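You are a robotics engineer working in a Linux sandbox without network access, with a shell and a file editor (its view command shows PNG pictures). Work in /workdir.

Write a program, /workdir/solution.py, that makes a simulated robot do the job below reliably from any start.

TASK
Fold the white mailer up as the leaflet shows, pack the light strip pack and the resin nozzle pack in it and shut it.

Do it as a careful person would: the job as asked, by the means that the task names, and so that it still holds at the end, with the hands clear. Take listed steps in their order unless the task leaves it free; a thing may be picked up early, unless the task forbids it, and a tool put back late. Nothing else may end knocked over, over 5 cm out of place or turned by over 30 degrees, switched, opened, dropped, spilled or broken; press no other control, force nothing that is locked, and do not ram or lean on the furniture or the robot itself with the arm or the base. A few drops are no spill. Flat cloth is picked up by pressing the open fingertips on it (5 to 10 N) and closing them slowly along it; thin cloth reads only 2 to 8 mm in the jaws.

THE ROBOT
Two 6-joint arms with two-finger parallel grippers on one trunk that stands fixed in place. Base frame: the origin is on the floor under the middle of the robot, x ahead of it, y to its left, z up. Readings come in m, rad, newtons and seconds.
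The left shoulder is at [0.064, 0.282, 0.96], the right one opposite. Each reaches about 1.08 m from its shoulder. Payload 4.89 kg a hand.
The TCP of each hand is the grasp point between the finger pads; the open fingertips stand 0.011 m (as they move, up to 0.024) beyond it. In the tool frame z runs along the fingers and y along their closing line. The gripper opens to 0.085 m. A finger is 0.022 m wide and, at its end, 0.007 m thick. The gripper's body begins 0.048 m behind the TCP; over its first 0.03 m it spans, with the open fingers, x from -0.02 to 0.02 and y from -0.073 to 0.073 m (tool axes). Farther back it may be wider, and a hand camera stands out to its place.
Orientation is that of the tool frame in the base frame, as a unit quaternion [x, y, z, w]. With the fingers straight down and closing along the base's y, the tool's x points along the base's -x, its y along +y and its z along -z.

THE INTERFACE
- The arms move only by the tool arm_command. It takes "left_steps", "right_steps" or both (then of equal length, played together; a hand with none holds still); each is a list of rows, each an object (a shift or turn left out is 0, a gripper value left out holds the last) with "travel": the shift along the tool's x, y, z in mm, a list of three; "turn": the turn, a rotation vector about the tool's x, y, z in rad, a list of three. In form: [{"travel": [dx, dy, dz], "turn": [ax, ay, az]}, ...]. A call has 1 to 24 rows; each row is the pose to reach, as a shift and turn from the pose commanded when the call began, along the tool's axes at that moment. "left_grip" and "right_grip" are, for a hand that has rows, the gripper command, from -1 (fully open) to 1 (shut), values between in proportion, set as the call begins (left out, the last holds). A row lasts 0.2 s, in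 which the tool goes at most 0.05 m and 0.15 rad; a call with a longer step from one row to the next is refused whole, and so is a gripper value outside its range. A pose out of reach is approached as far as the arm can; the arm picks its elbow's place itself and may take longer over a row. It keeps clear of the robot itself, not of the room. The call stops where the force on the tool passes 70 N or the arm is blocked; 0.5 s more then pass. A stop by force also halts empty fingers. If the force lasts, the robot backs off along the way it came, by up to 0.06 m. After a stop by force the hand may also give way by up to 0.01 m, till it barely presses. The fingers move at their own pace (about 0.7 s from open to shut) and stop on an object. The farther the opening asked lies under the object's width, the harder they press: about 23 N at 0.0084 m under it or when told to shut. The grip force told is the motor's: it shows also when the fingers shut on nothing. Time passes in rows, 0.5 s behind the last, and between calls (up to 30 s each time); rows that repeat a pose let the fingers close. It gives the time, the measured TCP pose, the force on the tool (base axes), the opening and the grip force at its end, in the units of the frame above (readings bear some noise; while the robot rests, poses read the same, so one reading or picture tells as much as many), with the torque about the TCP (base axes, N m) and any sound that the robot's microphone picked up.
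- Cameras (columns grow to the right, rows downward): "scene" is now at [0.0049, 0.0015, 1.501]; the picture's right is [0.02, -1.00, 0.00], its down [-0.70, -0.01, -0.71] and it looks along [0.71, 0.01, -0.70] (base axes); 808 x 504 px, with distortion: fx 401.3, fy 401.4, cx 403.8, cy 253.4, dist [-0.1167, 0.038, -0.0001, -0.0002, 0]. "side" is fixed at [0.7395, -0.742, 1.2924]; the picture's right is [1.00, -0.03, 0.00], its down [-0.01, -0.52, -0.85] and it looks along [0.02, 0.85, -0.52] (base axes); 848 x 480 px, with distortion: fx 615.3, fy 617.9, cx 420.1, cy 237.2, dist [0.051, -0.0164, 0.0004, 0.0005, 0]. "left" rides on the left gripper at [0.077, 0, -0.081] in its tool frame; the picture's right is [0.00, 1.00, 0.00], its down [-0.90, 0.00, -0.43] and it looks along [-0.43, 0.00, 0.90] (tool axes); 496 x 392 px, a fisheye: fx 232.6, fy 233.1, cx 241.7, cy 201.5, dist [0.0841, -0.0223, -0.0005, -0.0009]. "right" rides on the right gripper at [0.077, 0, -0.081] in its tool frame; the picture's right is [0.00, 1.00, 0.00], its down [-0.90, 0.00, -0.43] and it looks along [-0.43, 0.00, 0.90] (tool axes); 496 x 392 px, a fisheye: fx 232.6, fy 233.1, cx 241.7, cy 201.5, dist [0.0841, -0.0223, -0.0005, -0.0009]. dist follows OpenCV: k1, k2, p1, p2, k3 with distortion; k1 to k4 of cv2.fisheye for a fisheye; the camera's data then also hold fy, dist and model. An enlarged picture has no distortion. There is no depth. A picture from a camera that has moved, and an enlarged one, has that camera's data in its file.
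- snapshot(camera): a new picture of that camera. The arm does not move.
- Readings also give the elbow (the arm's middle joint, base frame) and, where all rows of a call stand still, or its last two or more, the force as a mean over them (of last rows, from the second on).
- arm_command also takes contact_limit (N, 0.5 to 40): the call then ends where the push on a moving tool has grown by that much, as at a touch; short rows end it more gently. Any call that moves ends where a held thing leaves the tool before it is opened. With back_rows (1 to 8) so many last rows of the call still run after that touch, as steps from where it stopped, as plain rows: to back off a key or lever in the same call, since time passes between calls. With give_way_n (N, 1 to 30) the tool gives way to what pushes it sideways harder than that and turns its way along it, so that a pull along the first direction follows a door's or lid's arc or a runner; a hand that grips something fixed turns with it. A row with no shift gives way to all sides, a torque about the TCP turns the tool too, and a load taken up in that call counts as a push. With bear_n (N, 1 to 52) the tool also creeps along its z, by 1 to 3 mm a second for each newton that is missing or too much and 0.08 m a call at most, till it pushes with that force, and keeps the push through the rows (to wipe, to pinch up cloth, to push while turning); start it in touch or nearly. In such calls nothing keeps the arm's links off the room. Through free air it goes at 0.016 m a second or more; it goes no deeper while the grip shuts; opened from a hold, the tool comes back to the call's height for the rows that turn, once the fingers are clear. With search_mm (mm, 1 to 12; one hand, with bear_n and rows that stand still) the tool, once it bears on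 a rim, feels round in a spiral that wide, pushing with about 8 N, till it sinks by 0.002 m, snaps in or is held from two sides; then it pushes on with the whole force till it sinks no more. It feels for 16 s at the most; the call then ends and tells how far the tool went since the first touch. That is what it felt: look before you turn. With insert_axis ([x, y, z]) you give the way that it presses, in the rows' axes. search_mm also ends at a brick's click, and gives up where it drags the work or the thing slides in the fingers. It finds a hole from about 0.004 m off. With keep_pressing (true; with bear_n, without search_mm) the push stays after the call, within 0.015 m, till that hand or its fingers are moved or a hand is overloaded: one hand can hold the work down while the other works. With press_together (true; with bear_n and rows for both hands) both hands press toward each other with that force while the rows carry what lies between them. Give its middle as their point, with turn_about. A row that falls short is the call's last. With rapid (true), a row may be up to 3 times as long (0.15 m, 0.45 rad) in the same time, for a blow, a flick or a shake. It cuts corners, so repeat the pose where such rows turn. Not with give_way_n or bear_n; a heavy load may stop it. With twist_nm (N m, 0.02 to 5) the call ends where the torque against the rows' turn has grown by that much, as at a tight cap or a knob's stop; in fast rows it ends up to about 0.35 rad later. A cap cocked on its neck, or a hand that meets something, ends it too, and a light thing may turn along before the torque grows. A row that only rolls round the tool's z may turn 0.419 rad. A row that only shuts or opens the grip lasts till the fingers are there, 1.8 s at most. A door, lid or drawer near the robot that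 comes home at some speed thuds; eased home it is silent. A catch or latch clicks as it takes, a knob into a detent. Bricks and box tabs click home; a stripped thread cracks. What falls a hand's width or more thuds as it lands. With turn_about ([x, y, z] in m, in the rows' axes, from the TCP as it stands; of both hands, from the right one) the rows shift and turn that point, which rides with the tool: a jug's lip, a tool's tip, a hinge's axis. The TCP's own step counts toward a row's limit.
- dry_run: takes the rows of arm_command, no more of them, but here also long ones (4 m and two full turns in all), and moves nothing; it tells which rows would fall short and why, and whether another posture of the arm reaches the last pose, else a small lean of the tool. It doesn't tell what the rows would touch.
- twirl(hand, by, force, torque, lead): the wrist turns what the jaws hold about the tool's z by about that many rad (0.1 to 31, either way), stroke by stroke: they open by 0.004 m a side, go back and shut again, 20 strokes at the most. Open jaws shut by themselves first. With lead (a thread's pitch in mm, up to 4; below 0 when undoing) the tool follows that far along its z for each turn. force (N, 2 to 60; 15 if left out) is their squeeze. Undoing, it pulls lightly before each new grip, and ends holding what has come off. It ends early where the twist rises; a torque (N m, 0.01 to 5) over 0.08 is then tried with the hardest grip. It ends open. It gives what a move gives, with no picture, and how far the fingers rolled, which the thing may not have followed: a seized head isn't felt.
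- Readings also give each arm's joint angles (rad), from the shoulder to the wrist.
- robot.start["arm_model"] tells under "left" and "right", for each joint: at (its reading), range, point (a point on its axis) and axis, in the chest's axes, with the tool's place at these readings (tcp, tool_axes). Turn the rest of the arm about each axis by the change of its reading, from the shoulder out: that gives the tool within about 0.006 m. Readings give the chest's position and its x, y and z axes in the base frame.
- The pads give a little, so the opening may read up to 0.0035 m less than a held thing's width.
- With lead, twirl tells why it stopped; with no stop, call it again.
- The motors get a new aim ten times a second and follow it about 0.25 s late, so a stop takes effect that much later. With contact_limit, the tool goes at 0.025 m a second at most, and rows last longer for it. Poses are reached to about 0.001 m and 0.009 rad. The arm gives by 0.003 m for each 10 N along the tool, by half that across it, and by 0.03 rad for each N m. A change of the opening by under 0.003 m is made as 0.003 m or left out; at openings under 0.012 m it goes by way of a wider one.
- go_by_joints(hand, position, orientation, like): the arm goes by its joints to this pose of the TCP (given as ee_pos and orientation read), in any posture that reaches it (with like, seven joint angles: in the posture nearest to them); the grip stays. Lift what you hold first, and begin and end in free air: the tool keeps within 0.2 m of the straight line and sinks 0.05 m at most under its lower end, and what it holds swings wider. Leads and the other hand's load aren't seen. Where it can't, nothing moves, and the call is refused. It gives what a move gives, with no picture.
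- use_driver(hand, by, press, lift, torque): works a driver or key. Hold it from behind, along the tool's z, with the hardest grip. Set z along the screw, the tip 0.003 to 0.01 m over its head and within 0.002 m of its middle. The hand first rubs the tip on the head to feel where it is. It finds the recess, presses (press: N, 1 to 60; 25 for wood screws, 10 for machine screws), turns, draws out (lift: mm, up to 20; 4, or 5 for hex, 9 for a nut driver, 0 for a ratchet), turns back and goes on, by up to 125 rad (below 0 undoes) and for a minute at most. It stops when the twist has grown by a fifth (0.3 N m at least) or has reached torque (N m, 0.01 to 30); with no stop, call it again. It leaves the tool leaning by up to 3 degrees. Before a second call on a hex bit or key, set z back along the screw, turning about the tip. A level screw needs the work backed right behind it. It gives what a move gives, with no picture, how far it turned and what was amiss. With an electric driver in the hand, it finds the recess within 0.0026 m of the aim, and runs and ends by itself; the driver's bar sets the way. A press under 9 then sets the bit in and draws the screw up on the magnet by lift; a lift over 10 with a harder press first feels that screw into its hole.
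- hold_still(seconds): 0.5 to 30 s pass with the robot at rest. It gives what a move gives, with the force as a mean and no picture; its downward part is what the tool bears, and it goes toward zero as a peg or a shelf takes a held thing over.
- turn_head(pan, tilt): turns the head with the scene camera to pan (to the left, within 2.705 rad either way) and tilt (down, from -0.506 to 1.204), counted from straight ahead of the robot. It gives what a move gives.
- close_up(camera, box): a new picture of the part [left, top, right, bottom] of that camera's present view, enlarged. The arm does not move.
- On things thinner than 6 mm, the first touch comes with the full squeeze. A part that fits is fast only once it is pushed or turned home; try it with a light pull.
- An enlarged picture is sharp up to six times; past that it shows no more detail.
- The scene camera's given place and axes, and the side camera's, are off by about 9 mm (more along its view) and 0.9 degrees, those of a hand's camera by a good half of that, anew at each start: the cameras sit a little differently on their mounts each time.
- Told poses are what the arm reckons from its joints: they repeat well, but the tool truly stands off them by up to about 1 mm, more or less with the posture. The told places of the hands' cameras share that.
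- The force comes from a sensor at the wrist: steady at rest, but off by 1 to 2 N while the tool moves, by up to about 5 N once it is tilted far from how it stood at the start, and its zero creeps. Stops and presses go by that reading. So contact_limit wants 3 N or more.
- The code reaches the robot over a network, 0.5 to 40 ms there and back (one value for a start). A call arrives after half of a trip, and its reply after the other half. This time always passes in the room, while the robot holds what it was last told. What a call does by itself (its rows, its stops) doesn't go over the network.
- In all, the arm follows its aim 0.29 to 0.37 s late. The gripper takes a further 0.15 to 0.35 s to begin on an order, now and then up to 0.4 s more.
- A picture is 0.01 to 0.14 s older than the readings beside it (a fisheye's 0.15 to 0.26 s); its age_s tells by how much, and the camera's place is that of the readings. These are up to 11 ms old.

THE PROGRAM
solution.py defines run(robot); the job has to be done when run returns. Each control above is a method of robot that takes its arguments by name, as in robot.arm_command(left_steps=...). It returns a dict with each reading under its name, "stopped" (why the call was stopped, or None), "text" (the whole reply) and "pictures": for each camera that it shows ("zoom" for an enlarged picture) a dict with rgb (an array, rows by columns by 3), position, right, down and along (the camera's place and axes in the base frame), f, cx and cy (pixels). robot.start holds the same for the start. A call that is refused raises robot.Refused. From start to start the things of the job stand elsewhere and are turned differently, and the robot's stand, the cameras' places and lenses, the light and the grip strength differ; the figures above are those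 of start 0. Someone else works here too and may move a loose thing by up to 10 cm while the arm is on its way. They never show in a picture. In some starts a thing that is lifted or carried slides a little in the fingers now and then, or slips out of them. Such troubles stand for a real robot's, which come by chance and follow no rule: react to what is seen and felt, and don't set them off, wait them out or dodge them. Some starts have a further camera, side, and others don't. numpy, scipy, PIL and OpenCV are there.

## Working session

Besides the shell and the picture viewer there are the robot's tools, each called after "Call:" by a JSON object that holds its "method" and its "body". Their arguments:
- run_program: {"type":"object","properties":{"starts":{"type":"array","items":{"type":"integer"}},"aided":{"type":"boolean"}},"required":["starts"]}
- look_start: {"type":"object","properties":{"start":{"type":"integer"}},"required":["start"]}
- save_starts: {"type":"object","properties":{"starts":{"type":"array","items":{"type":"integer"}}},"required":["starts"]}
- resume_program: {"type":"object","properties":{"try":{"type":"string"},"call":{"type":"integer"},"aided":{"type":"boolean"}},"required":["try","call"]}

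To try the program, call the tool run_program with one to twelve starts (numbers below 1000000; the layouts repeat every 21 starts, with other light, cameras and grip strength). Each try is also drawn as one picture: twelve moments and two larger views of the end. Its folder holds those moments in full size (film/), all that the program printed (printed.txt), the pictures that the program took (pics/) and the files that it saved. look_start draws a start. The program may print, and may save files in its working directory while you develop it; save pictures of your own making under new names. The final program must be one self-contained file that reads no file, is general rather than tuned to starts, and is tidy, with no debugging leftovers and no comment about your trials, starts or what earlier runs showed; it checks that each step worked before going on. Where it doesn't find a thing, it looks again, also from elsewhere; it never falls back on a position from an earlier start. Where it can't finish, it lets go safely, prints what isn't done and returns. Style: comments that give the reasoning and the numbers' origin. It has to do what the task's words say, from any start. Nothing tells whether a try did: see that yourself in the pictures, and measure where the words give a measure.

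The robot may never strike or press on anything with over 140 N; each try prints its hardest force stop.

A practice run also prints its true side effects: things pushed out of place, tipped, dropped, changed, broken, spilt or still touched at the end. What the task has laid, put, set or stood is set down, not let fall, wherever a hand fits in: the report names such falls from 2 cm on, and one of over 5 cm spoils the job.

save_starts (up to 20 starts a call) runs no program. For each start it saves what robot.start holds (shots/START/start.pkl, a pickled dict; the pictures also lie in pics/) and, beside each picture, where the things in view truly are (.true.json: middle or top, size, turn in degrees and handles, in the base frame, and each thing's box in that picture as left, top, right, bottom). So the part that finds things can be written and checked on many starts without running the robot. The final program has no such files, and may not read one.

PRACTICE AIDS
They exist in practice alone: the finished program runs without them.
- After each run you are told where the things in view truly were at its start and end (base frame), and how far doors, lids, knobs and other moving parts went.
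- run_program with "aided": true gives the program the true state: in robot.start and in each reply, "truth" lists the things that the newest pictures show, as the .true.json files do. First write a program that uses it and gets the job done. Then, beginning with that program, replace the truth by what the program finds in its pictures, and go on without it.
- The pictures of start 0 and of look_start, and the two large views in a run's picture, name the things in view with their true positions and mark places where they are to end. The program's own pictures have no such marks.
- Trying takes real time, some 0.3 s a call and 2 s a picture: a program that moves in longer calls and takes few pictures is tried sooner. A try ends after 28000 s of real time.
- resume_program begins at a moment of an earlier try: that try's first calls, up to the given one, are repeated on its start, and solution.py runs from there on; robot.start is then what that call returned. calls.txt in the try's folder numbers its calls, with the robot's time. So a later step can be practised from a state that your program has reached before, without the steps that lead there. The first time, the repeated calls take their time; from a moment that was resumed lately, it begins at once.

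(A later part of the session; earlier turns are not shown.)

```bash
cd /workdir; cat src/c_bench.py
```

```text
# ------------------------------------------------------------------------------------------------
# Looking, holding and shifting

SHOULDER = {RIGHT: np.array([60, -420, 0]), LEFT: np.array([60, 420, 0])}
SQUARE = Frame([0, 0, 0], -90)
# No point of the flat blank lies farther than 230 mm from this one.
BLANK_MIDDLE = np.array([0, 46, 0])


def from_shoulder(side, point):
    return (point - SHOULDER[side]) * [1, 1, 0]


class Bench:
    """What is known of the scene, and the plain moves. These are given in the mailer's frame,
    with u counting toward the side of the hand that moves."""

    def __init__(self, robot):
        self.hands = Hands(robot)
        self.eyes = Eyes(self.hands)
        self.box = SQUARE
        self.folds = dict.fromkeys(list(PANELS)[1:], 0.0)
        self.unsure = set()
        self.table = None

    # ---- moving

    def go(self, side, *poses, opening=None, **options):
        way = [self.box.pose(pose, side) for pose in poses] or [self.hands.aim[side]]
        return self.hands.move({side: way}, None if opening is None else {side: opening}, **options)

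    def here(self, side, shift=(0, 0, 0)):
        point, axes = self.box.local_pose(self.hands.aim[side], side)
        return point + shift, axes

    def bear(self, side, force, *poses, **options):
        down = self.hands.aim[side][1].T @ -Z
        self.go(side, *poses, bear_n=force, insert_axis=down.tolist(), **options)

    def travel(self, side, pose, opening, height=200):
        """Up, across and down again."""
        start = self.here(side)
        way = [(np.array([p[0], p[1], max(p[2], height)]), r) for p, r in (start, pose)]
        if start[0][2] < height - 1:
            self.go(side, way[0])
        # The wrist cannot turn through its back: a wide turn goes by way of the camera facing the robot.
        if np.linalg.norm(rotvec(start[1].T @ pose[1])) > np.radians(120):
            ahead = self.box.local_pose(SQUARE.pose((0 * Z, attitude()), side), side)[1]
            way.insert(1, ((way[0][0] + way[1][0]) / 2, ahead))
        self.go(side, *way[1:], pose, opening=opening, still=1)

    def open_jaws(self, side, opening):
        """Opens a hand that was under load, and takes where it then stands as its aim."""
        self.go(side, opening=opening, still=4)
        self.hands.aim[side] = self.hands.pose(side)

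    def park(self, *sides):
        """Beside the work and out of the scene camera's view, above all that stands on the table."""
        self.hands.move({side: [SQUARE.pose((np.array([490, 540, 990]), attitude()), side)] for side in sides})

    def press(self, side, force):
        if not self.go(side, self.here(side, (0, 0, -18)), step=3, contact_limit=6):
            raise Trouble("the holding hand found nothing to press on")
        self.bear(side, force, still=8, keep_pressing=True)
        self.touched(self.hands.pose(side), self.hands.opening(side))  #dev

    def hold(self, side, u, v, axes, opening, force, height=150):
        """Presses the card on the table with both fingertips, and keeps pressing."""
        self.travel(side, tips_at((u, v, 75), axes, opening), opening, height)
        before = self.box
        self.look()
        if not self.box.near(before, 10, 5):
            raise Trouble("the mailer has been moved")
        self.go(side, tips_at((u, v, 12), axes, opening), step=20)
        self.press(side, force)

    def let_go(self, side, *shifts):
        self.go(side, self.here(side, (0, 0, 35)), step=10)
        self.hands.aim[side] = self.hands.pose(side)
        if shifts:
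            self.go(side, *[self.here(side, shift) for shift in shifts])

    def withdraw(self):
        """From wherever they are, the hands put down what they hold, let go and back out along their fingers."""
        hands = self.hands
        hands.aim = {side: hands.pose(side) for side in HAND}
        if hands.carrying and hands.read(RIGHT, "grip_force") > 1:
            with suppress(Trouble):
                self.set_down()
        hands.carrying = False
        # The hand that holds the card down goes last, or the other would push the mailer away.
        for side in sorted(HAND, key=lambda side: hands.force(side)[2]):
            with suppress(Trouble):
                self.open_jaws(side, min(hands.opening(side) + 16, 85))
                point, axes = self.here(side)
                if point[0] < 400:
                    point = point - 70 * axes[:, 2]
                    self.go(side, (point, axes), (np.r_[point[:2], max(point[2], 200)], axes), step=20)
        with suppress(Trouble):
            self.park(*HAND)

    # ---- looking

    def look(self, *creases):
        """Finds the mailer anew, and the angles of the creases named and of those bent since the last look."""
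        creases = [crease for crease in self.folds if crease in creases or crease in self.unsure]
        box, results = self.box, []
        for reach, swing in ((0, 0), (150, 45), (200, 180)):
            if reach:
                yaws = self.box.yaw + np.arange(-swing, swing, 5)
                box = search_mailer(self.eyes.shot("scene"), self.box, self.folds, reach, yaws)
            camera = self.eyes.zoom(np.vstack(Mailer(box, self.folds).outlines()))
            results.append(track(camera, box, self.folds, creases))
            if results[-1][0] < 0.8 and 5 < self.folds["back"] < 50:
                # Half creased, the blank may have tipped over on its lid, with the base in the air.
                results.append(track(camera, box, {**self.folds, "base": self.folds["back"]}, creases))
            share, found, folds = max(results, key=lambda result: result[0])
            self.seen(camera, creases, found, folds, share)  #dev
            if share > 0.8 or share > 0.6 and reach:
                self.box, self.folds, self.unsure = found, {crease: folds[crease] for crease in self.folds}, set()
                return
        raise Trouble("the mailer is not to be seen")

    def expect(self, folds):
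        """Notes where creases should come to rest. The next look measures them."""
        self.folds.update(folds)
        self.unsure.update(folds)

    def flat(self):
        return self.folds["front"] < 20 and self.folds["back"] < 8

    def find_blank(self):
        """A first, rough place for the blank: on a table of the usual height, where the head looks or beside it."""
        pan, tilt = self.hands.reply["head pan, tilt"]
        for aside in (0, 0.4, -0.4):
            if aside:
                self.hands.robot.turn_head(pan=pan + aside, tilt=tilt)
            camera = self.eyes.shot("scene")
            centre = camera.drop_to(730, camera.position + camera.axes[:, 2])
            box = search_mailer(camera, Frame(centre, 0), {}, 350, range(0, 360, 5))
            share, self.box, _ = track(self.eyes.zoom(np.vstack(Mailer(box, {}).outlines())), box, {}, [])
            if share > 0.5:
                return
        raise Trouble("the flat mailer is not to be seen")

    def calibrate(self):
        """Fits the blank's place and both cameras' mounts to three views of the hand's camera and one of the head's.

        The hand's views lie far apart and are turned against each other, so that an error of
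        its mount shows as a disagreement between them, not as a shift of the blank.
        """
        middle = self.box.point(BLANK_MIDDLE)
        over = Frame([min(middle[0], 800), min(middle[1], 30), middle[2]], -90)
        first = self.eyes.zoom(np.vstack(Mailer(self.box, {}).outlines()))
        pictures = []
        for place, axes in (((130, -30, 170), attitude(out=20, back=-10, spin=80)),
                            ((-60, -30, 180), attitude(back=-10, spin=-80)), ((0, -90, 170), attitude(back=-15))):
            self.travel(RIGHT, self.box.local_pose(over.pose((np.array(place), axes), RIGHT), RIGHT), 85, 0)
            self.go(RIGHT, still=1)
            pictures.append(self.eyes.shot("right").picture)
        self.park(RIGHT)
        before = self.box
        self.look()
        if not self.box.near(before, 3, 1):
            raise Trouble("the mailer has been moved")
        rough = search_mailer(Camera(pictures[-1], self.eyes.errors["right"]), self.box, {}, 45,
                              self.box.yaw + np.arange(-4, 5, 2), cell=2)
        scene_error = self.eyes.errors["scene"] + np.r_[0, 0, 0, (rough.origin - self.box.origin) @ first.axes]

        def scenes(x):
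            blank = Mailer(Frame(x[:3], x[3]), {})
            return [(Camera(picture, x[4:10]), blank) for picture in pictures] + [(Camera(first.picture, x[10:]), blank)]

        spread = [10, 10, 15, 3] + [0.5] * 3 + [4] * 3 + [0.9] * 3 + [12] * 3
        x = fit(scenes, np.r_[rough.origin, rough.yaw, self.eyes.errors["right"], scene_error], spread,
                (14, 14, 8, 5, 3, 2, 2))
        self.calibrated(pictures, first, x, scenes)  #dev
        if any(found < 0.5 * expected for found, expected in (agreement(*pair) for pair in scenes(x))):
            raise Trouble("the cameras do not agree on the blank's place")
        self.box = Frame(x[:3], x[3])
        self.eyes.errors = {"right": x[4:10], "scene": x[10:]}
        if not self.eyes.greys:
            self.eyes.greys = {"right": table_grey(*scenes(x)[2]), "scene": table_grey(*scenes(x)[3])}

    # ---- shifting the mailer

    def way_to(self, goal):
        """Frames 20 mm or 4 degrees apart. The blank turns where the table carries it and nothing is near."""
        start, end = self.box.point(BLANK_MIDDLE), goal.point(BLANK_MIDDLE)
        swing = wrap(goal.yaw - self.box.yaw)
        stops = [np.r_[start, self.box.yaw], np.r_[end, self.box.yaw + swing]]
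        if abs(swing) > 8 and self.flat():
            pivot = [min(self.table.front + 195, self.table.back - 245, 845), *end[1:]]
            stops[1:1] = [np.r_[pivot, self.box.yaw], np.r_[pivot, self.box.yaw + swing]]
        frames = []
        for a, b in zip(stops, stops[1:]):
            for stop in np.linspace(a, b, 2 + int(np.abs((b - a) / [20, 20, 20, 4]).max()))[1:]:
                frames.append(Frame(stop[:3] - turn(Z, stop[3]) @ BLANK_MIDDLE, stop[3]))
        return frames

    def drag(self, way):
        """Slides the mailer under two fingertips: rubber grips the card better than the card grips the table."""
        side = LEFT if self.box.point(BLANK_MIDDLE)[1] > 60 else RIGHT
        if self.flat():
            # Half of the wrist's turn falls on each side of straight ahead.
            v, opening, axes = BLANK_MIDDLE[1], 85, attitude(spin=side * wrap(-90 - self.box.yaw) / 2)
        else:
            v, opening, axes = -3, 50, attitude(back=-15)
        self.hold(side, 0, v, axes, opening, 14, height=110)
        pose = self.here(side)
        self.bear(side, 14, *[self.box.local_pose(frame.pose(pose, side), side) for frame in way], step=11, still=3)
        self.box = way[-1]
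        self.let_go(side, (0, 0, 70))
        self.park(side)

    def bring_to(self, x):
        """Squares the mailer to the table, with its base's middle at this x."""
        # The side flap reaches 213 mm to the left, and has to stay off the mat.
        goal = Frame([x, min(0, self.table.left - 245), self.box.origin[2]], -90)
        for _ in range(7):
            self.look()
            off = goal.local(self.box.origin)
            if abs(off[0]) < 12 and abs(off[1]) < 3 and abs(wrap(self.box.yaw + 90)) < 1.2:
                return
            way = self.way_to(goal)
            if not self.clear_packs(way):
                self.drag(way)
        raise Trouble("the mailer does not follow the hand")

    # ---- handling the packs

    def find_pack(self, name):
        """The pack's frame, v along it. The head looks first, then the hand from above."""
        def on_table(pack):
            x, y, _ = pack.origin
            return self.table.front < x < self.table.back and self.table.right - 20 < y < self.table.left + 60

        height, grey = self.box.origin[2], self.eyes.greys["scene"]
        for _, rough in find_packs(self.eyes.shot("scene"), name, grey, height):
            if on_table(rough):
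                for misfit, pack in find_packs(self.eyes.zoom(rough.point(PACK)), name, grey, height):
                    if misfit < 2.5 and pack.near(rough, 40, 360):
                        return pack
        for v in (60, 220):
            self.travel(RIGHT, tips_at((250, v, 170), attitude(back=-15)), 85)
            pack = self.pack_under_hand(name, height)
            if pack and on_table(pack):
                return pack
        raise Trouble(f"the {name} is not to be seen")

    def pack_under_hand(self, name, height):
        self.go(RIGHT, still=1)
        camera = self.eyes.shot("right")
        found = find_packs(camera, name, self.eyes.greys["right"], height)
        self.pack_seen(camera, name, height, found)  #dev
        return found[0][1] if found and found[0][0] < 3 else None

    def over_pack(self, pack, z):
        """The pose with the fingertips z above the pack's underside.

        The hand leans 15 degrees along the pack, as it must in the box to clear the lid. An upright
        hand reaches 900 mm, and 4.7 mm more for each degree that it leans: far off it leans sideways, too.
        """
        outward = from_shoulder(RIGHT, pack.origin)
        across, along, _ = unit(outward) @ pack.axes
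        lacking = np.linalg.norm(outward) - 875 - 4.7 * 15 * along
        out = -np.sign(across) * np.clip(lacking / 4.7 / max(abs(across), 0.3), 0, 10)
        return self.box.local_pose(pack.pose(tips_at((0, 3, z), attitude(out=out, back=-15), 48), RIGHT), RIGHT)

    def pick(self, name, pack):
        outward = from_shoulder(RIGHT, pack.origin)
        yaw = np.degrees(np.arctan2(outward[1], outward[0])) - 90
        for _ in range(3):
            aimed = Frame(pack.origin, yaw + wrap(pack.yaw - yaw, 180))
            self.travel(RIGHT, self.over_pack(aimed, 65), 66, height=110)
            # The hand's own picture is the more exact, and shows whether the pack is still there.
            pack = self.pack_under_hand(name, aimed.origin[2])
            if pack is None:
                raise Trouble(f"the {name} is not where it was")
            pack = Frame(pack.origin, aimed.yaw + wrap(pack.yaw - aimed.yaw, 180))
            if pack.near(aimed, 12, 10):
                break
        else:
            raise Trouble(f"the {name} does not stay in its place")
        self.go(RIGHT, self.over_pack(pack, 28), step=15)
        if self.go(RIGHT, self.over_pack(pack, 9), step=4, contact_limit=7):
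            raise Trouble(f"the fingers find no room beside the {name}")
        # 2 mm under the carton's width gives about 4 N: enough to carry it, too little to dent it.
        self.go(RIGHT, opening=46, still=6)
        self.log('grip %.1f %.1f' % (self.hands.opening(RIGHT), self.hands.read(RIGHT, 'grip_force')))  #dev
        if self.hands.read(RIGHT, "grip_force") < 1.5:
            raise Trouble(f"the {name} is not in the jaws")
        self.hands.carrying = True
        self.carry(self.here(RIGHT, (0, 0, 24)), step=8)

    def carry(self, *poses, step=20):
        self.go(RIGHT, *poses, step=step)
        if self.hands.read(RIGHT, "grip_force") < 1:
            raise Trouble("the pack has slipped out of the jaws")

    def set_down(self):
        """Lowers the pack till it stands on something, and lets go. A touch high up has to be felt twice."""
        point, axes = self.here(RIGHT)
        lowest = np.r_[point[:2], 6 + tip_depth(48) * -axes[2, 2]], axes
        for _ in range(2):
            if not self.go(RIGHT, lowest, step=4, contact_limit=5) or self.here(RIGHT)[0][2] < lowest[0][2] + 8:
                break
        self.hands.carrying = False
        self.go(RIGHT, opening=54, still=4)
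        self.go(RIGHT, (np.r_[point[:2], 110], axes), step=12)

    def clear_packs(self, way):
        """Moves a pack to the right that lies in the flat blank's way or under the working hands. True if it did."""
        if not self.flat():
            return False
        goal = way[-1]
        swept = cKDTree(np.vstack([frame.point(EDGE_POINT[EDGE_CUT]) for frame in way]))

        def room(pack):
            """The side flap ends at u = 213 mm, and a hand that leans outward needs 25 mm more."""
            rim = pack.point(np.vstack([PACK[::2], PACK[::2] * [1, 0, 0]]))
            return min(swept.query(rim)[0].min() - 20, goal.local(rim)[:, 0].min() - 238)

        packs = {name: self.find_pack(name) for name in PACK_HUES}
        in_way = [name for name in packs if room(packs[name]) < 0]
        if not in_way:
            return False
        name = max(in_way, key=lambda name: goal.local(packs[name].origin)[0])
        pack, (other,) = packs.pop(name), packs.values()
        spots = [Frame(goal.point((u, v, 0)), -90) for u in range(280, 380, 10) for v in range(50, 300, 10)]
        spots = [spot for spot in spots if spot.origin[1] > self.table.right + 45 and room(spot) > 12
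                 and not spot.near(other, 115, 360) and np.linalg.norm(from_shoulder(RIGHT, spot.origin)) < 900]
        if not spots:
            raise Trouble(f"there is no free place for the {name}")
        spot = min(spots, key=lambda spot: np.linalg.norm(spot.origin - pack.origin))
        self.pick(name, pack)
        self.carry(self.over_pack(spot, 33))
        self.set_down()
        self.park(RIGHT)
        return True
```

```bash
cd /workdir; cat src/d_job.py
```

```text
# ------------------------------------------------------------------------------------------------
# The job

# A crease springs back by about this many degrees from the farthest that it was bent.
SPRING_BACK = 60


class Job(Bench):
    def fold(self, crease, bend, top, least, limit):
        """Bends a crease to `top` degrees, and farther if it then rests at under `least`."""
        for _ in range(3):
            if self.folds[crease] >= least:
                return
            self.expect({crease: max(top - SPRING_BACK, top * 0.45)})
            bend(top)
            self.look()
            top = min(top + least + 4 - self.folds[crease], limit)
        if self.folds[crease] < least - 5:
            raise Trouble(f"the {crease} does not stay folded")

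    def to_edge(self):
        """With the base's middle 22 mm inside the table's edge, fingers get under the front wall and both flaps."""
        self.bring_to(self.table.front + 22)

    def reach_under(self, side, u, edge):
        """Brings the shut fingers under card that overhangs the table up to v = edge."""
        axes = attitude(out=30, back=-35)
        self.travel(side, touching(np.array([u, edge - 20, -24]), Z, axes), 0)
        self.go(side, touching(np.array([u, edge + 12, -24]), Z, axes), step=15)

    def hold_flap(self, side):
        self.hold(side, 182, 12, attitude(out=5, spin=90), 50, 28)
        self.look()

    # ---- leaflet, step 1

    def lay_out(self):
        self.park(*HAND)
        if self.table is None:
            self.find_blank()
            self.calibrate()
            self.table = Table(self.eyes.shot("scene"), self.box)
        self.to_edge()
        self.calibrate()

    # ---- step 2

    def end_walls(self):
        self.to_edge()
        if self.folds["front"] < 80:
            if self.folds["back"] < 22 and self.folds["front"] < 20:
                self.crease_back()
            self.press_base()
            self.fold("front", self.front_wall, 146, 80, 153)
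        self.hold(LEFT, 182, 12, attitude(out=5, spin=90), 50, 30)
        self.let_go(RIGHT, (0, 0, 60), (100, 0, 100))
        self.look()
        self.fold("back", self.back_wall, 145, 80, 151)
        self.let_go(LEFT, (30, 0, 100))

    def crease_back(self):
        self.hold(LEFT, 40, 90, attitude(out=10, spin=90), 24, 20)
        self.look()

        def under(angle):
            c, s = cos_sin(angle)
            return touching(np.array([35, 54 - 152 * c, 1.4 + 152 * s]), s * V + c * Z,
                            attitude(out=30, back=-35))

        self.reach_under(RIGHT, 35, -113)
        self.expect({"back": 31})
        self.go(RIGHT, *[under(a) for a in np.linspace(0, 75, 12)], step=12, still=5)
        self.log('base up', RIGHT)  #dev
        self.go(RIGHT, *[under(a) for a in np.linspace(75, 20, 6)], step=20)
        self.go(RIGHT, self.here(RIGHT, (0, -45, 0)))
        self.let_go(LEFT, (80, 0, 140))

    def press_base(self):
        arc = [tips_at((32, 54 - 42 * c + 11, 3 + 42 * s), attitude(), 60) for c, s in map(cos_sin, (60, 45, 30, 12))]
        self.travel(RIGHT, (arc[0][0] + 40 * Z, attitude()), 60, height=220)
        self.go(RIGHT, *arc, step=6)
        self.press(RIGHT, 28)
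        self.look("back")

    def overbend(self, side, push, end, top):
        """Bends a wall on from 130 degrees until the fingertip, as measured, holds it at `top`."""
        asked = 130
        for _ in range(5):
            point, axes = self.box.local_pose(self.hands.pose(side), side)
            corners = point + axes @ [0, 0, tip_depth(0)] + fingertip(0) @ axes.T
            outward, up = end * corners[:, 1] - 54, corners[:, 2] - 1.4
            reached = np.degrees(np.arctan2(up, outward) + 1.4 / np.hypot(up, outward)).max()
            if reached > top - 0.7 or np.linalg.norm(self.hands.force(side)) > 30:
                break
            way = np.linspace(asked, asked + (top - reached) * 1.2, 4)
            self.go(side, *map(push, way[1:]), step=3, still=3)
            asked = way[-1]
        self.log('over %.1f %.1f' % (asked, reached), side)  #dev
        self.hands.wait(12)
        self.go(side, *map(push, np.linspace(asked, 70, 14)), step=15)

    def front_wall(self, top):
        def push(angle):
            c, s = cos_sin(angle)
            return touching(np.array([35, -54 - 45 * c, 1.4 + 45 * s]), s * V + c * Z,
                            attitude(out=30, back=np.interp(angle, (30, 130), (-35, -15))))

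        self.reach_under(LEFT, 35, -113)
        self.go(LEFT, *map(push, np.linspace(0, 130, 14)), step=8, still=2)
        self.overbend(LEFT, push, -1, top)
        self.go(LEFT, self.here(LEFT, (20, -30, 30)), self.here(LEFT, (150, -30, 100)))

    def back_wall(self, top):
        def push(angle, u=50):
            c, s = cos_sin(angle)
            radius = np.interp(angle, (45, 85, 130), (180, 145, 70))
            return touching(np.array([u, 54 + radius * c, 1.4 + radius * s]), -s * V + c * Z,
                            attitude(out=np.interp(angle, (110, 145), (58, 35)),
                                     back=np.interp(angle, (30, 70, 100), (-10, 22, 10))))

        self.travel(RIGHT, push(16, 150), 0)
        self.go(RIGHT, push(16), step=20)
        self.go(RIGHT, *map(push, np.linspace(16, 130, 20)), step=12, still=2)
        self.overbend(RIGHT, push, 1, top)
        self.go(RIGHT, self.here(RIGHT, (130, 0, 20)))

    # ---- step 3

    def ears(self, side):
        self.hold_flap(-side)
        for end, name in ((1, "back"), (-1, "front")):
            self.fold(f"{HAND[side]} {name} ear", lambda top: self.ear(side, end, top), 150, 65, 165)
        self.let_go(-side, (30, 0, 100))

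    def ear(self, side, end, top):
        def push(angle):
            c, s = cos_sin(angle)
            radius = np.interp(angle, (70, 110), (42, 36))
            if end < 0:
                axes = attitude(out=np.interp(angle, (0, 90, 140), (15, 25, 20)),
                                back=np.interp(angle, (0, 90, 140), (-15, -5, 5)))
            else:
                axes = attitude(out=np.interp(angle, (40, 90, 140), (45, 32, 20)),
                                back=np.interp(angle, (0, 40, 90, 140), (12, 8, -7, -17)))
            point, axes = touching(np.array([84.8 + radius * c, end * (54 - radius * s), 10]),
                                   -s * U - end * c * V, axes)
            lowest = (point + axes @ [0, 0, tip_depth(0)] + fingertip(0) @ axes.T)[:, 2].min()
            return point + Z * (6 - lowest), axes

        start = push(-48)
        self.travel(side, (start[0] + [50, 0, 30], start[1]), 0, height=130)
        self.go(side, start, step=20)
        self.go(side, *map(push, np.linspace(-48, 90, 10)), step=6)
        self.go(side, *map(push, np.linspace(90, top, 6)), step=5, still=3)
        self.hands.wait(5)
        self.go(side, *map(push, np.linspace(top, 60, 8)), step=8)
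        self.go(side, self.here(side, (60, 0, 50)))

    # ---- steps 4 and 5

    def side_wall(self, side):
        wall, top, inner = (f"{HAND[side]} {name}" for name in ("wall", "top", "inner"))
        first = self.folds[f"{HAND[-side]} wall"] < 45
        self.to_edge()
        self.hold(-side, 46, -3, attitude(out=11, spin=90), 24, 24)
        self.look()
        self.fold(wall, lambda angle: self.raise_side(side, angle), 93, 33, 100)
        if first:
            self.let_go(-side)
            self.hold_ears(-side)
            if self.folds["lid"] > -5:
                self.lid_back(side)
            self.look()
        self.roll_side(side)
        self.expect({wall: 90, top: 90, inner: 90, f"{HAND[side]} front ear": 90, f"{HAND[side]} back ear": 90})
        self.latch(side)
        self.unclamp(side)
        if first:
            self.unclamp(-side)
        else:
            self.let_go(-side, (0, 0, 60), (130, 0, 120))
        self.look()
        if self.folds[wall] < 82 or self.folds[top] + self.folds[inner] < 165:
            raise Trouble(f"the {inner} wall has not locked")

    def raise_side(self, side, top):
        def push(angle):
            c, s = cos_sin(angle)
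            return touching(np.array([88.2 + 90 * c, np.interp(angle, (20, 60), (-38, -25)), 1.4 + 90 * s]),
                            -s * U + c * Z, attitude(out=30, back=-35))

        self.reach_under(side, 178, -50)
        self.go(side, *map(push, np.linspace(0, 50, 6)), step=10)
        self.go(side, *map(push, np.linspace(50, top, 6)), step=6, still=10)
        self.log('side up', side)  #dev
        self.go(side, *map(push, np.linspace(top, 33, 6)), step=15)
        self.go(side, self.here(side, (40, -50, 0)))

    def hold_ears(self, side):
        """Pinches the tips of both ears and presses them on the base: that squares both walls."""
        axes = attitude(back=-33)
        self.travel(side, tips_at((89, 8, 22), axes, 36), 36, height=130)
        self.go(side, tips_at((86, 8, 22), axes), opening=0, step=2, still=5)
        if self.hands.opening(side) < 1.5:
            raise Trouble("the ears are not in the jaws")
        self.go(side, self.here(side, (0, 0, -18)), step=2, contact_limit=15)
        self.bear(side, 32, still=12, keep_pressing=True)
        self.expect({name: 90 for name in ("front", "back", f"{HAND[side]} front ear", f"{HAND[side]} back ear")})
        self.log('ears down', side)  #dev

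    def unclamp(self, side):
        self.open_jaws(side, 36)
        point = self.here(side)[0]
        self.go(side, self.here(side, (0, 0, 25)), (np.r_[point[:2], 130], attitude(back=-15)), step=15)
        self.go(side, self.here(side, (110, 0, 20)))

    def lid_back(self, side):
        def push(angle):
            c, s = cos_sin(angle)
            return touching(np.array([50, 54 + 85 * c, 60.6 + 85 * s]), s * V - c * Z, attitude(out=25, back=-25))

        self.travel(side, push(108), 0, height=170)
        self.go(side, *map(push, np.linspace(108, 65, 6)), step=10, still=10)
        self.log('lid back', side)  #dev
        self.go(side, push(85), push(108), (push(108)[0] + [120, -30, 20], push(108)[1]))
        self.expect({"lid": -10})

    def roll_side(self, side):
        def push(angle):
            """`angle` counts on from the outer wall's 90 degrees through both top creases."""
            outer, roll = min(angle, 90), max(angle - 90, 0)
            place = np.array([88.2, 10, 1.4])
            for length, slope in ((58.9, outer), (7, outer + roll / 2),
                                  (np.interp(roll, (0, 90, 120, 135), (36, 30, 35, 44)), outer + roll)):
                c, s = cos_sin(slope)
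                place = place + length * np.array([c, 0, s])
            out = np.interp(angle, (40, 90, 135, 180, 210, 225), (58, 50, 40, 25, 15, 8))
            return touching(place, -s * U + c * Z, attitude(out=out, back=-38), 40)

        first = min(30, self.folds[f"{HAND[side]} wall"] - 9)
        start = push(first)
        self.travel(side, (start[0] + [45, 0, 20], start[1]), 40, height=170)
        self.go(side, start, step=20)
        self.go(side, *map(push, np.r_[np.linspace(first, 90, 5), np.linspace(90, 225, 13)]), step=7, still=2)
        self.log('rolled', side)  #dev

    def latch(self, side):
        axes = attitude(back=-38)
        self.go(side, tips_at((69.6, 18, 20), axes, 40), step=4, still=2)
        self.go(side, tips_at((79, 18, 19), axes, 22), opening=22, step=3, still=2)
        self.go(side, tips_at((84.7, 18, 25), axes, 12), opening=12, step=3, still=4)
        self.go(side, self.here(side, (0, 0, -18)), step=2, contact_limit=6)
        self.log('touch', side)  #dev
        self.hands.clicks = 0
        for width in (9.3, 8.5, 10, 9, 8, 9.5):
            self.go(side, opening=width, still=6)
            self.bear(side, 25, still=10)
            self.log('w %.1f g%.1f clicks %d' % (width, self.hands.read(side, 'grip_force'), self.hands.clicks), side)  #dev
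            if self.hands.clicks >= 2:
                break
            self.bear(side, 5, opening=13, still=8)

    # ---- the packs

    def inboard(self):
        """The whole box stands on the table, and far enough from the trunk for the hands to lean over it."""
        self.bring_to(max(690, self.table.front + 58))

    def packed(self, name):
        """Whether the head sees the pack's colour through the box's mouth."""
        mouth = self.box.point([(-76, -50, 61), (76, -50, 61), (76, 50, 61), (-76, 50, 61)])
        camera = self.eyes.zoom(mouth)
        inside = np.zeros(camera.picture["rgb"].shape[:2], "u1")
        cv2.fillConvexPoly(inside, camera.project(mouth).astype("i4"), 1)
        share = (printed(camera, name, self.eyes.greys["scene"]) & inside).sum() / inside.sum()
        print('share', name, round(share, 3))  #dev
        return share > 0.04

    def pack_in(self, name):
        self.inboard()
        if self.packed(name):
            return
        second = any(self.packed(other) for other in PACK_HUES if other != name)
        if second:
            self.nudge()
        self.pick(name, self.find_pack(name))
        axes, u = attitude(back=-15), -20 if second else 19
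        point, held = self.here(RIGHT)
        # Low over the table, round the lid's wing, and up only beside the wall.
        clear = max(point[0], 235)
        self.carry((np.array([clear, *point[1:]]), held), tips_at((clear, -8, 34), axes, 48),
                   tips_at((175, -8, 34), axes, 48))
        self.pack_under_hand(name, self.box.origin[2] + 25)  #dev
        self.look()
        self.carry(tips_at((175, -8, 84), axes, 48), tips_at((u, -8, 84), axes, 48))
        self.carry(tips_at((u, 3, 84), axes, 48), tips_at((u, 5, 42), axes, 48), step=12)
        self.set_down()
        self.pack_under_hand(name, self.box.origin[2] + CARD)  #dev
        self.go(RIGHT, tips_at((235, -8, 110), axes))
        self.look()
        if not self.packed(name):
            raise Trouble(f"the {name} is not in the box")

    def nudge(self):
        """The open hand fits only into the middle of the box, so the first pack is pushed aside."""
        axes = attitude(back=-15)
        self.travel(RIGHT, tips_at((-24, 5, 32), axes), 0, height=120)
        if not self.go(RIGHT, tips_at((-24, 5, 9), axes), step=4, contact_limit=5):
            self.go(RIGHT, tips_at((10, 5, 9), axes), step=4, still=2, contact_limit=8)
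        self.go(RIGHT, self.here(RIGHT, (-4, 0, 3)), self.here(RIGHT, (-4, 0, 80)), step=15)
        self.go(RIGHT, tips_at((235, -8, 110), axes))

    # ---- steps 6 and 7

    def on_lid(self, pose, angle):
        """A pose written for the upright lid, carried along as the lid closes by `angle`."""
        hinge, swing = np.array([0, 54, 60.6]), turn(U, angle)
        return hinge + swing @ (pose[0] - hinge), swing @ pose[1]

    def hold_tuck(self, side):
        axes = attitude(back=-5, spin=90)
        grip = tips_at((20, 54, 183), axes)
        lid = self.folds["back"] + self.folds["lid"] - 90
        astride = self.on_lid(grip, lid)[0], axes
        self.travel(side, (astride[0] + [0, 6, 45], axes), 70, height=astride[0][2] + 45)
        self.go(side, astride, step=15)
        self.go(side, opening=0, still=5)
        if self.hands.opening(side) < 1.5:
            raise Trouble("the tuck flap is not in the jaws")
        self.go(side, *[(self.on_lid(grip, a)[0], axes) for a in np.linspace(lid, 0, 4)], step=8)
        self.bear(side, 12, still=6, keep_pressing=True)
        self.expect({"lid": -2, "tuck": 4})
        self.look()

    def wings(self, side):
        self.inboard()
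        self.hold_tuck(-side)
        self.fold(f"{HAND[side]} wing", lambda top: self.wing(side, top), 152, 80, 165)
        self.open_jaws(-side, 50)
        self.go(-side, self.here(-side, (0, 0, 60)), self.here(-side, (170, -60, 70)))
        self.expect({"lid": -8, "tuck": 0})

    def wing(self, side, top):
        def push(angle):
            c, s = cos_sin(angle)
            axes = turn(Z, np.interp(angle, (0, 90, 150), (15, -15, -45))) @ attitude(out=65)
            return touching(np.array([77.1 + 36 * c, 54 - 36 * s, 118]), -s * U - c * V, axes)

        start = push(-40)
        self.travel(side, (start[0] + [60, 10, 20], start[1]), 0, height=170)
        self.go(side, start, step=20)
        self.go(side, *map(push, np.linspace(-40, 90, 10)), step=6)
        self.go(side, *map(push, np.linspace(90, top, 6)), step=5, still=3)
        self.log('wing over', side)  #dev
        self.hands.wait(10)
        self.go(side, *map(push, np.linspace(top, 65, 8)), step=8)
        self.go(side, self.here(side, (70, -10, 20)))

    def close(self):
        self.inboard()
        self.travel(LEFT, tips_at((91, -3, 74), attitude(out=32, spin=90), 70), 70, height=130)
        self.press(LEFT, 25)
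        self.look()
        if self.folds["tuck"] < 30:
            self.hold_tuck(RIGHT)
            self.bend_tuck(RIGHT)
        self.expect({"lid": 90, "tuck": 90})
        self.shut(RIGHT)
        self.go(RIGHT, self.here(RIGHT, (200, 0, 100)))
        self.let_go(LEFT, (120, 0, 80))
        self.hands.wait(10)
        self.look()
        if self.folds["lid"] < 86:
            raise Trouble("the lid is not shut")

    def bend_tuck(self, side, top=102):
        def pose(angle):
            hinge, swing = np.array([20, 54, 164.9]), turn(U, angle)
            return self.on_lid(tips_at(hinge + swing @ (18 * Z), swing @ attitude(back=-5, spin=90)), -20 * angle / top)

        self.hands.aim[side] = self.hands.pose(side)
        self.go(side, *map(pose, np.linspace(0, top, 12)), step=15)
        self.log('tuck bent', side)  #dev
        self.hands.wait(10)
        self.go(side, *map(pose, np.linspace(top, top - 55, 6)), step=15)
        self.open_jaws(side, 24)
        point, axes = self.here(side)
        self.go(side, (point - 50 * axes[:, 2], axes), step=15)
        self.expect({"lid": -11, "tuck": 49})
        self.log('tuck rests', side)  #dev

    def shut(self, side, opening=34, bend=114):
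        def on_tuck(lid, tuck, axes, radius):
            c, s = cos_sin(lid + tuck)
            hinge = self.on_lid((np.array([0, 54, 164.9]), axes), lid)[0]
            return touching(hinge + radius * np.array([0, -s, c]), np.array([0, -c, -s]), axes, opening)

        def astride(lid, tuck, lean):
            """One fingertip on the tuck and one on the lid."""
            axes = attitude(back=lean, spin=90)
            point = on_tuck(lid, tuck, axes, 30)[0]
            outside, along_tuck = turn(U, lid) @ V, turn(U, lid + tuck) @ Z
            rear = point + axes @ [0, -opening / 2, tip_depth(opening)]
            gap = (rear - [0, 54, 60.6]) @ outside - CARD / 2
            return point - along_tuck * gap / (along_tuck @ outside), axes

        def on_top(lid, lean):
            rear = self.on_lid((np.array([0, 54 + CARD / 2, 134]), np.eye(3)), lid)[0]
            return tips_at(rear, attitude(back=lean, spin=90), opening, -opening / 2)

        way = [on_tuck(lid, tuck, attitude(back=lean, spin=90), 34)
               for lid, tuck, lean in np.linspace((-8, 15, -8), (8, bend, 0), 10)]
        self.travel(side, way[0], opening, height=240)
        self.go(side, *way, step=6)
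        self.log('tuck down', side)  #dev
        self.go(side, *[astride(lid, bend, min(0, 38 - lid)) for lid in np.linspace(8, 68, 13)], step=6, still=2)
        self.log('lid 68', side)  #dev
        self.go(side, *[on_top(*pair) for pair in np.linspace((68, -30), (72, 0), 5)], step=5, still=2)
        self.go(side, *[on_top(*pair) for pair in np.linspace((72, 0), (86, 5), 4)], step=5, still=2)
        self.log('lid 86', side)  #dev
        self.go(side, on_top(93, 5), step=2, contact_limit=15, still=2)
        self.hands.wait(10)
        self.go(side, self.here(side, (0, 0, 25)), step=5)

    def steps(self):
        return [("lay the blank at the table's edge", self.lay_out),
                ("fold the front and back walls", self.end_walls),
                *[(f"fold the {HAND[side]} ears", partial(self.ears, side)) for side in HAND],
                *[(f"fold and lock the {HAND[side]} wall", partial(self.side_wall, side)) for side in HAND],
                *[(f"pack the {name}", partial(self.pack_in, name)) for name in PACK_HUES],
                *[(f"fold the lid's {HAND[side]} wing", partial(self.wings, side)) for side in HAND],
                ("shut the lid", self.close)]


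def run(robot):
    job = Job(robot)
    steps = job.steps()
    steps = job.resumed(steps)  #dev
    troubles = 0
    while steps:
        name, step = steps[0]
        try:
            job.begins(name)  #dev
            step()
            steps, troubles = steps[1:], 0
        except (Trouble, robot.Refused) as trouble:
            troubles += 1
            print(f"While trying to {name}: {trouble}.")
            job.troubled()  #dev
            job.withdraw()
            if troubles > 3:
                print("Not done:", "; ".join(name for name, _ in steps))
                return
    job.park(*HAND)
    print("The mailer is folded, packed and shut.")
```

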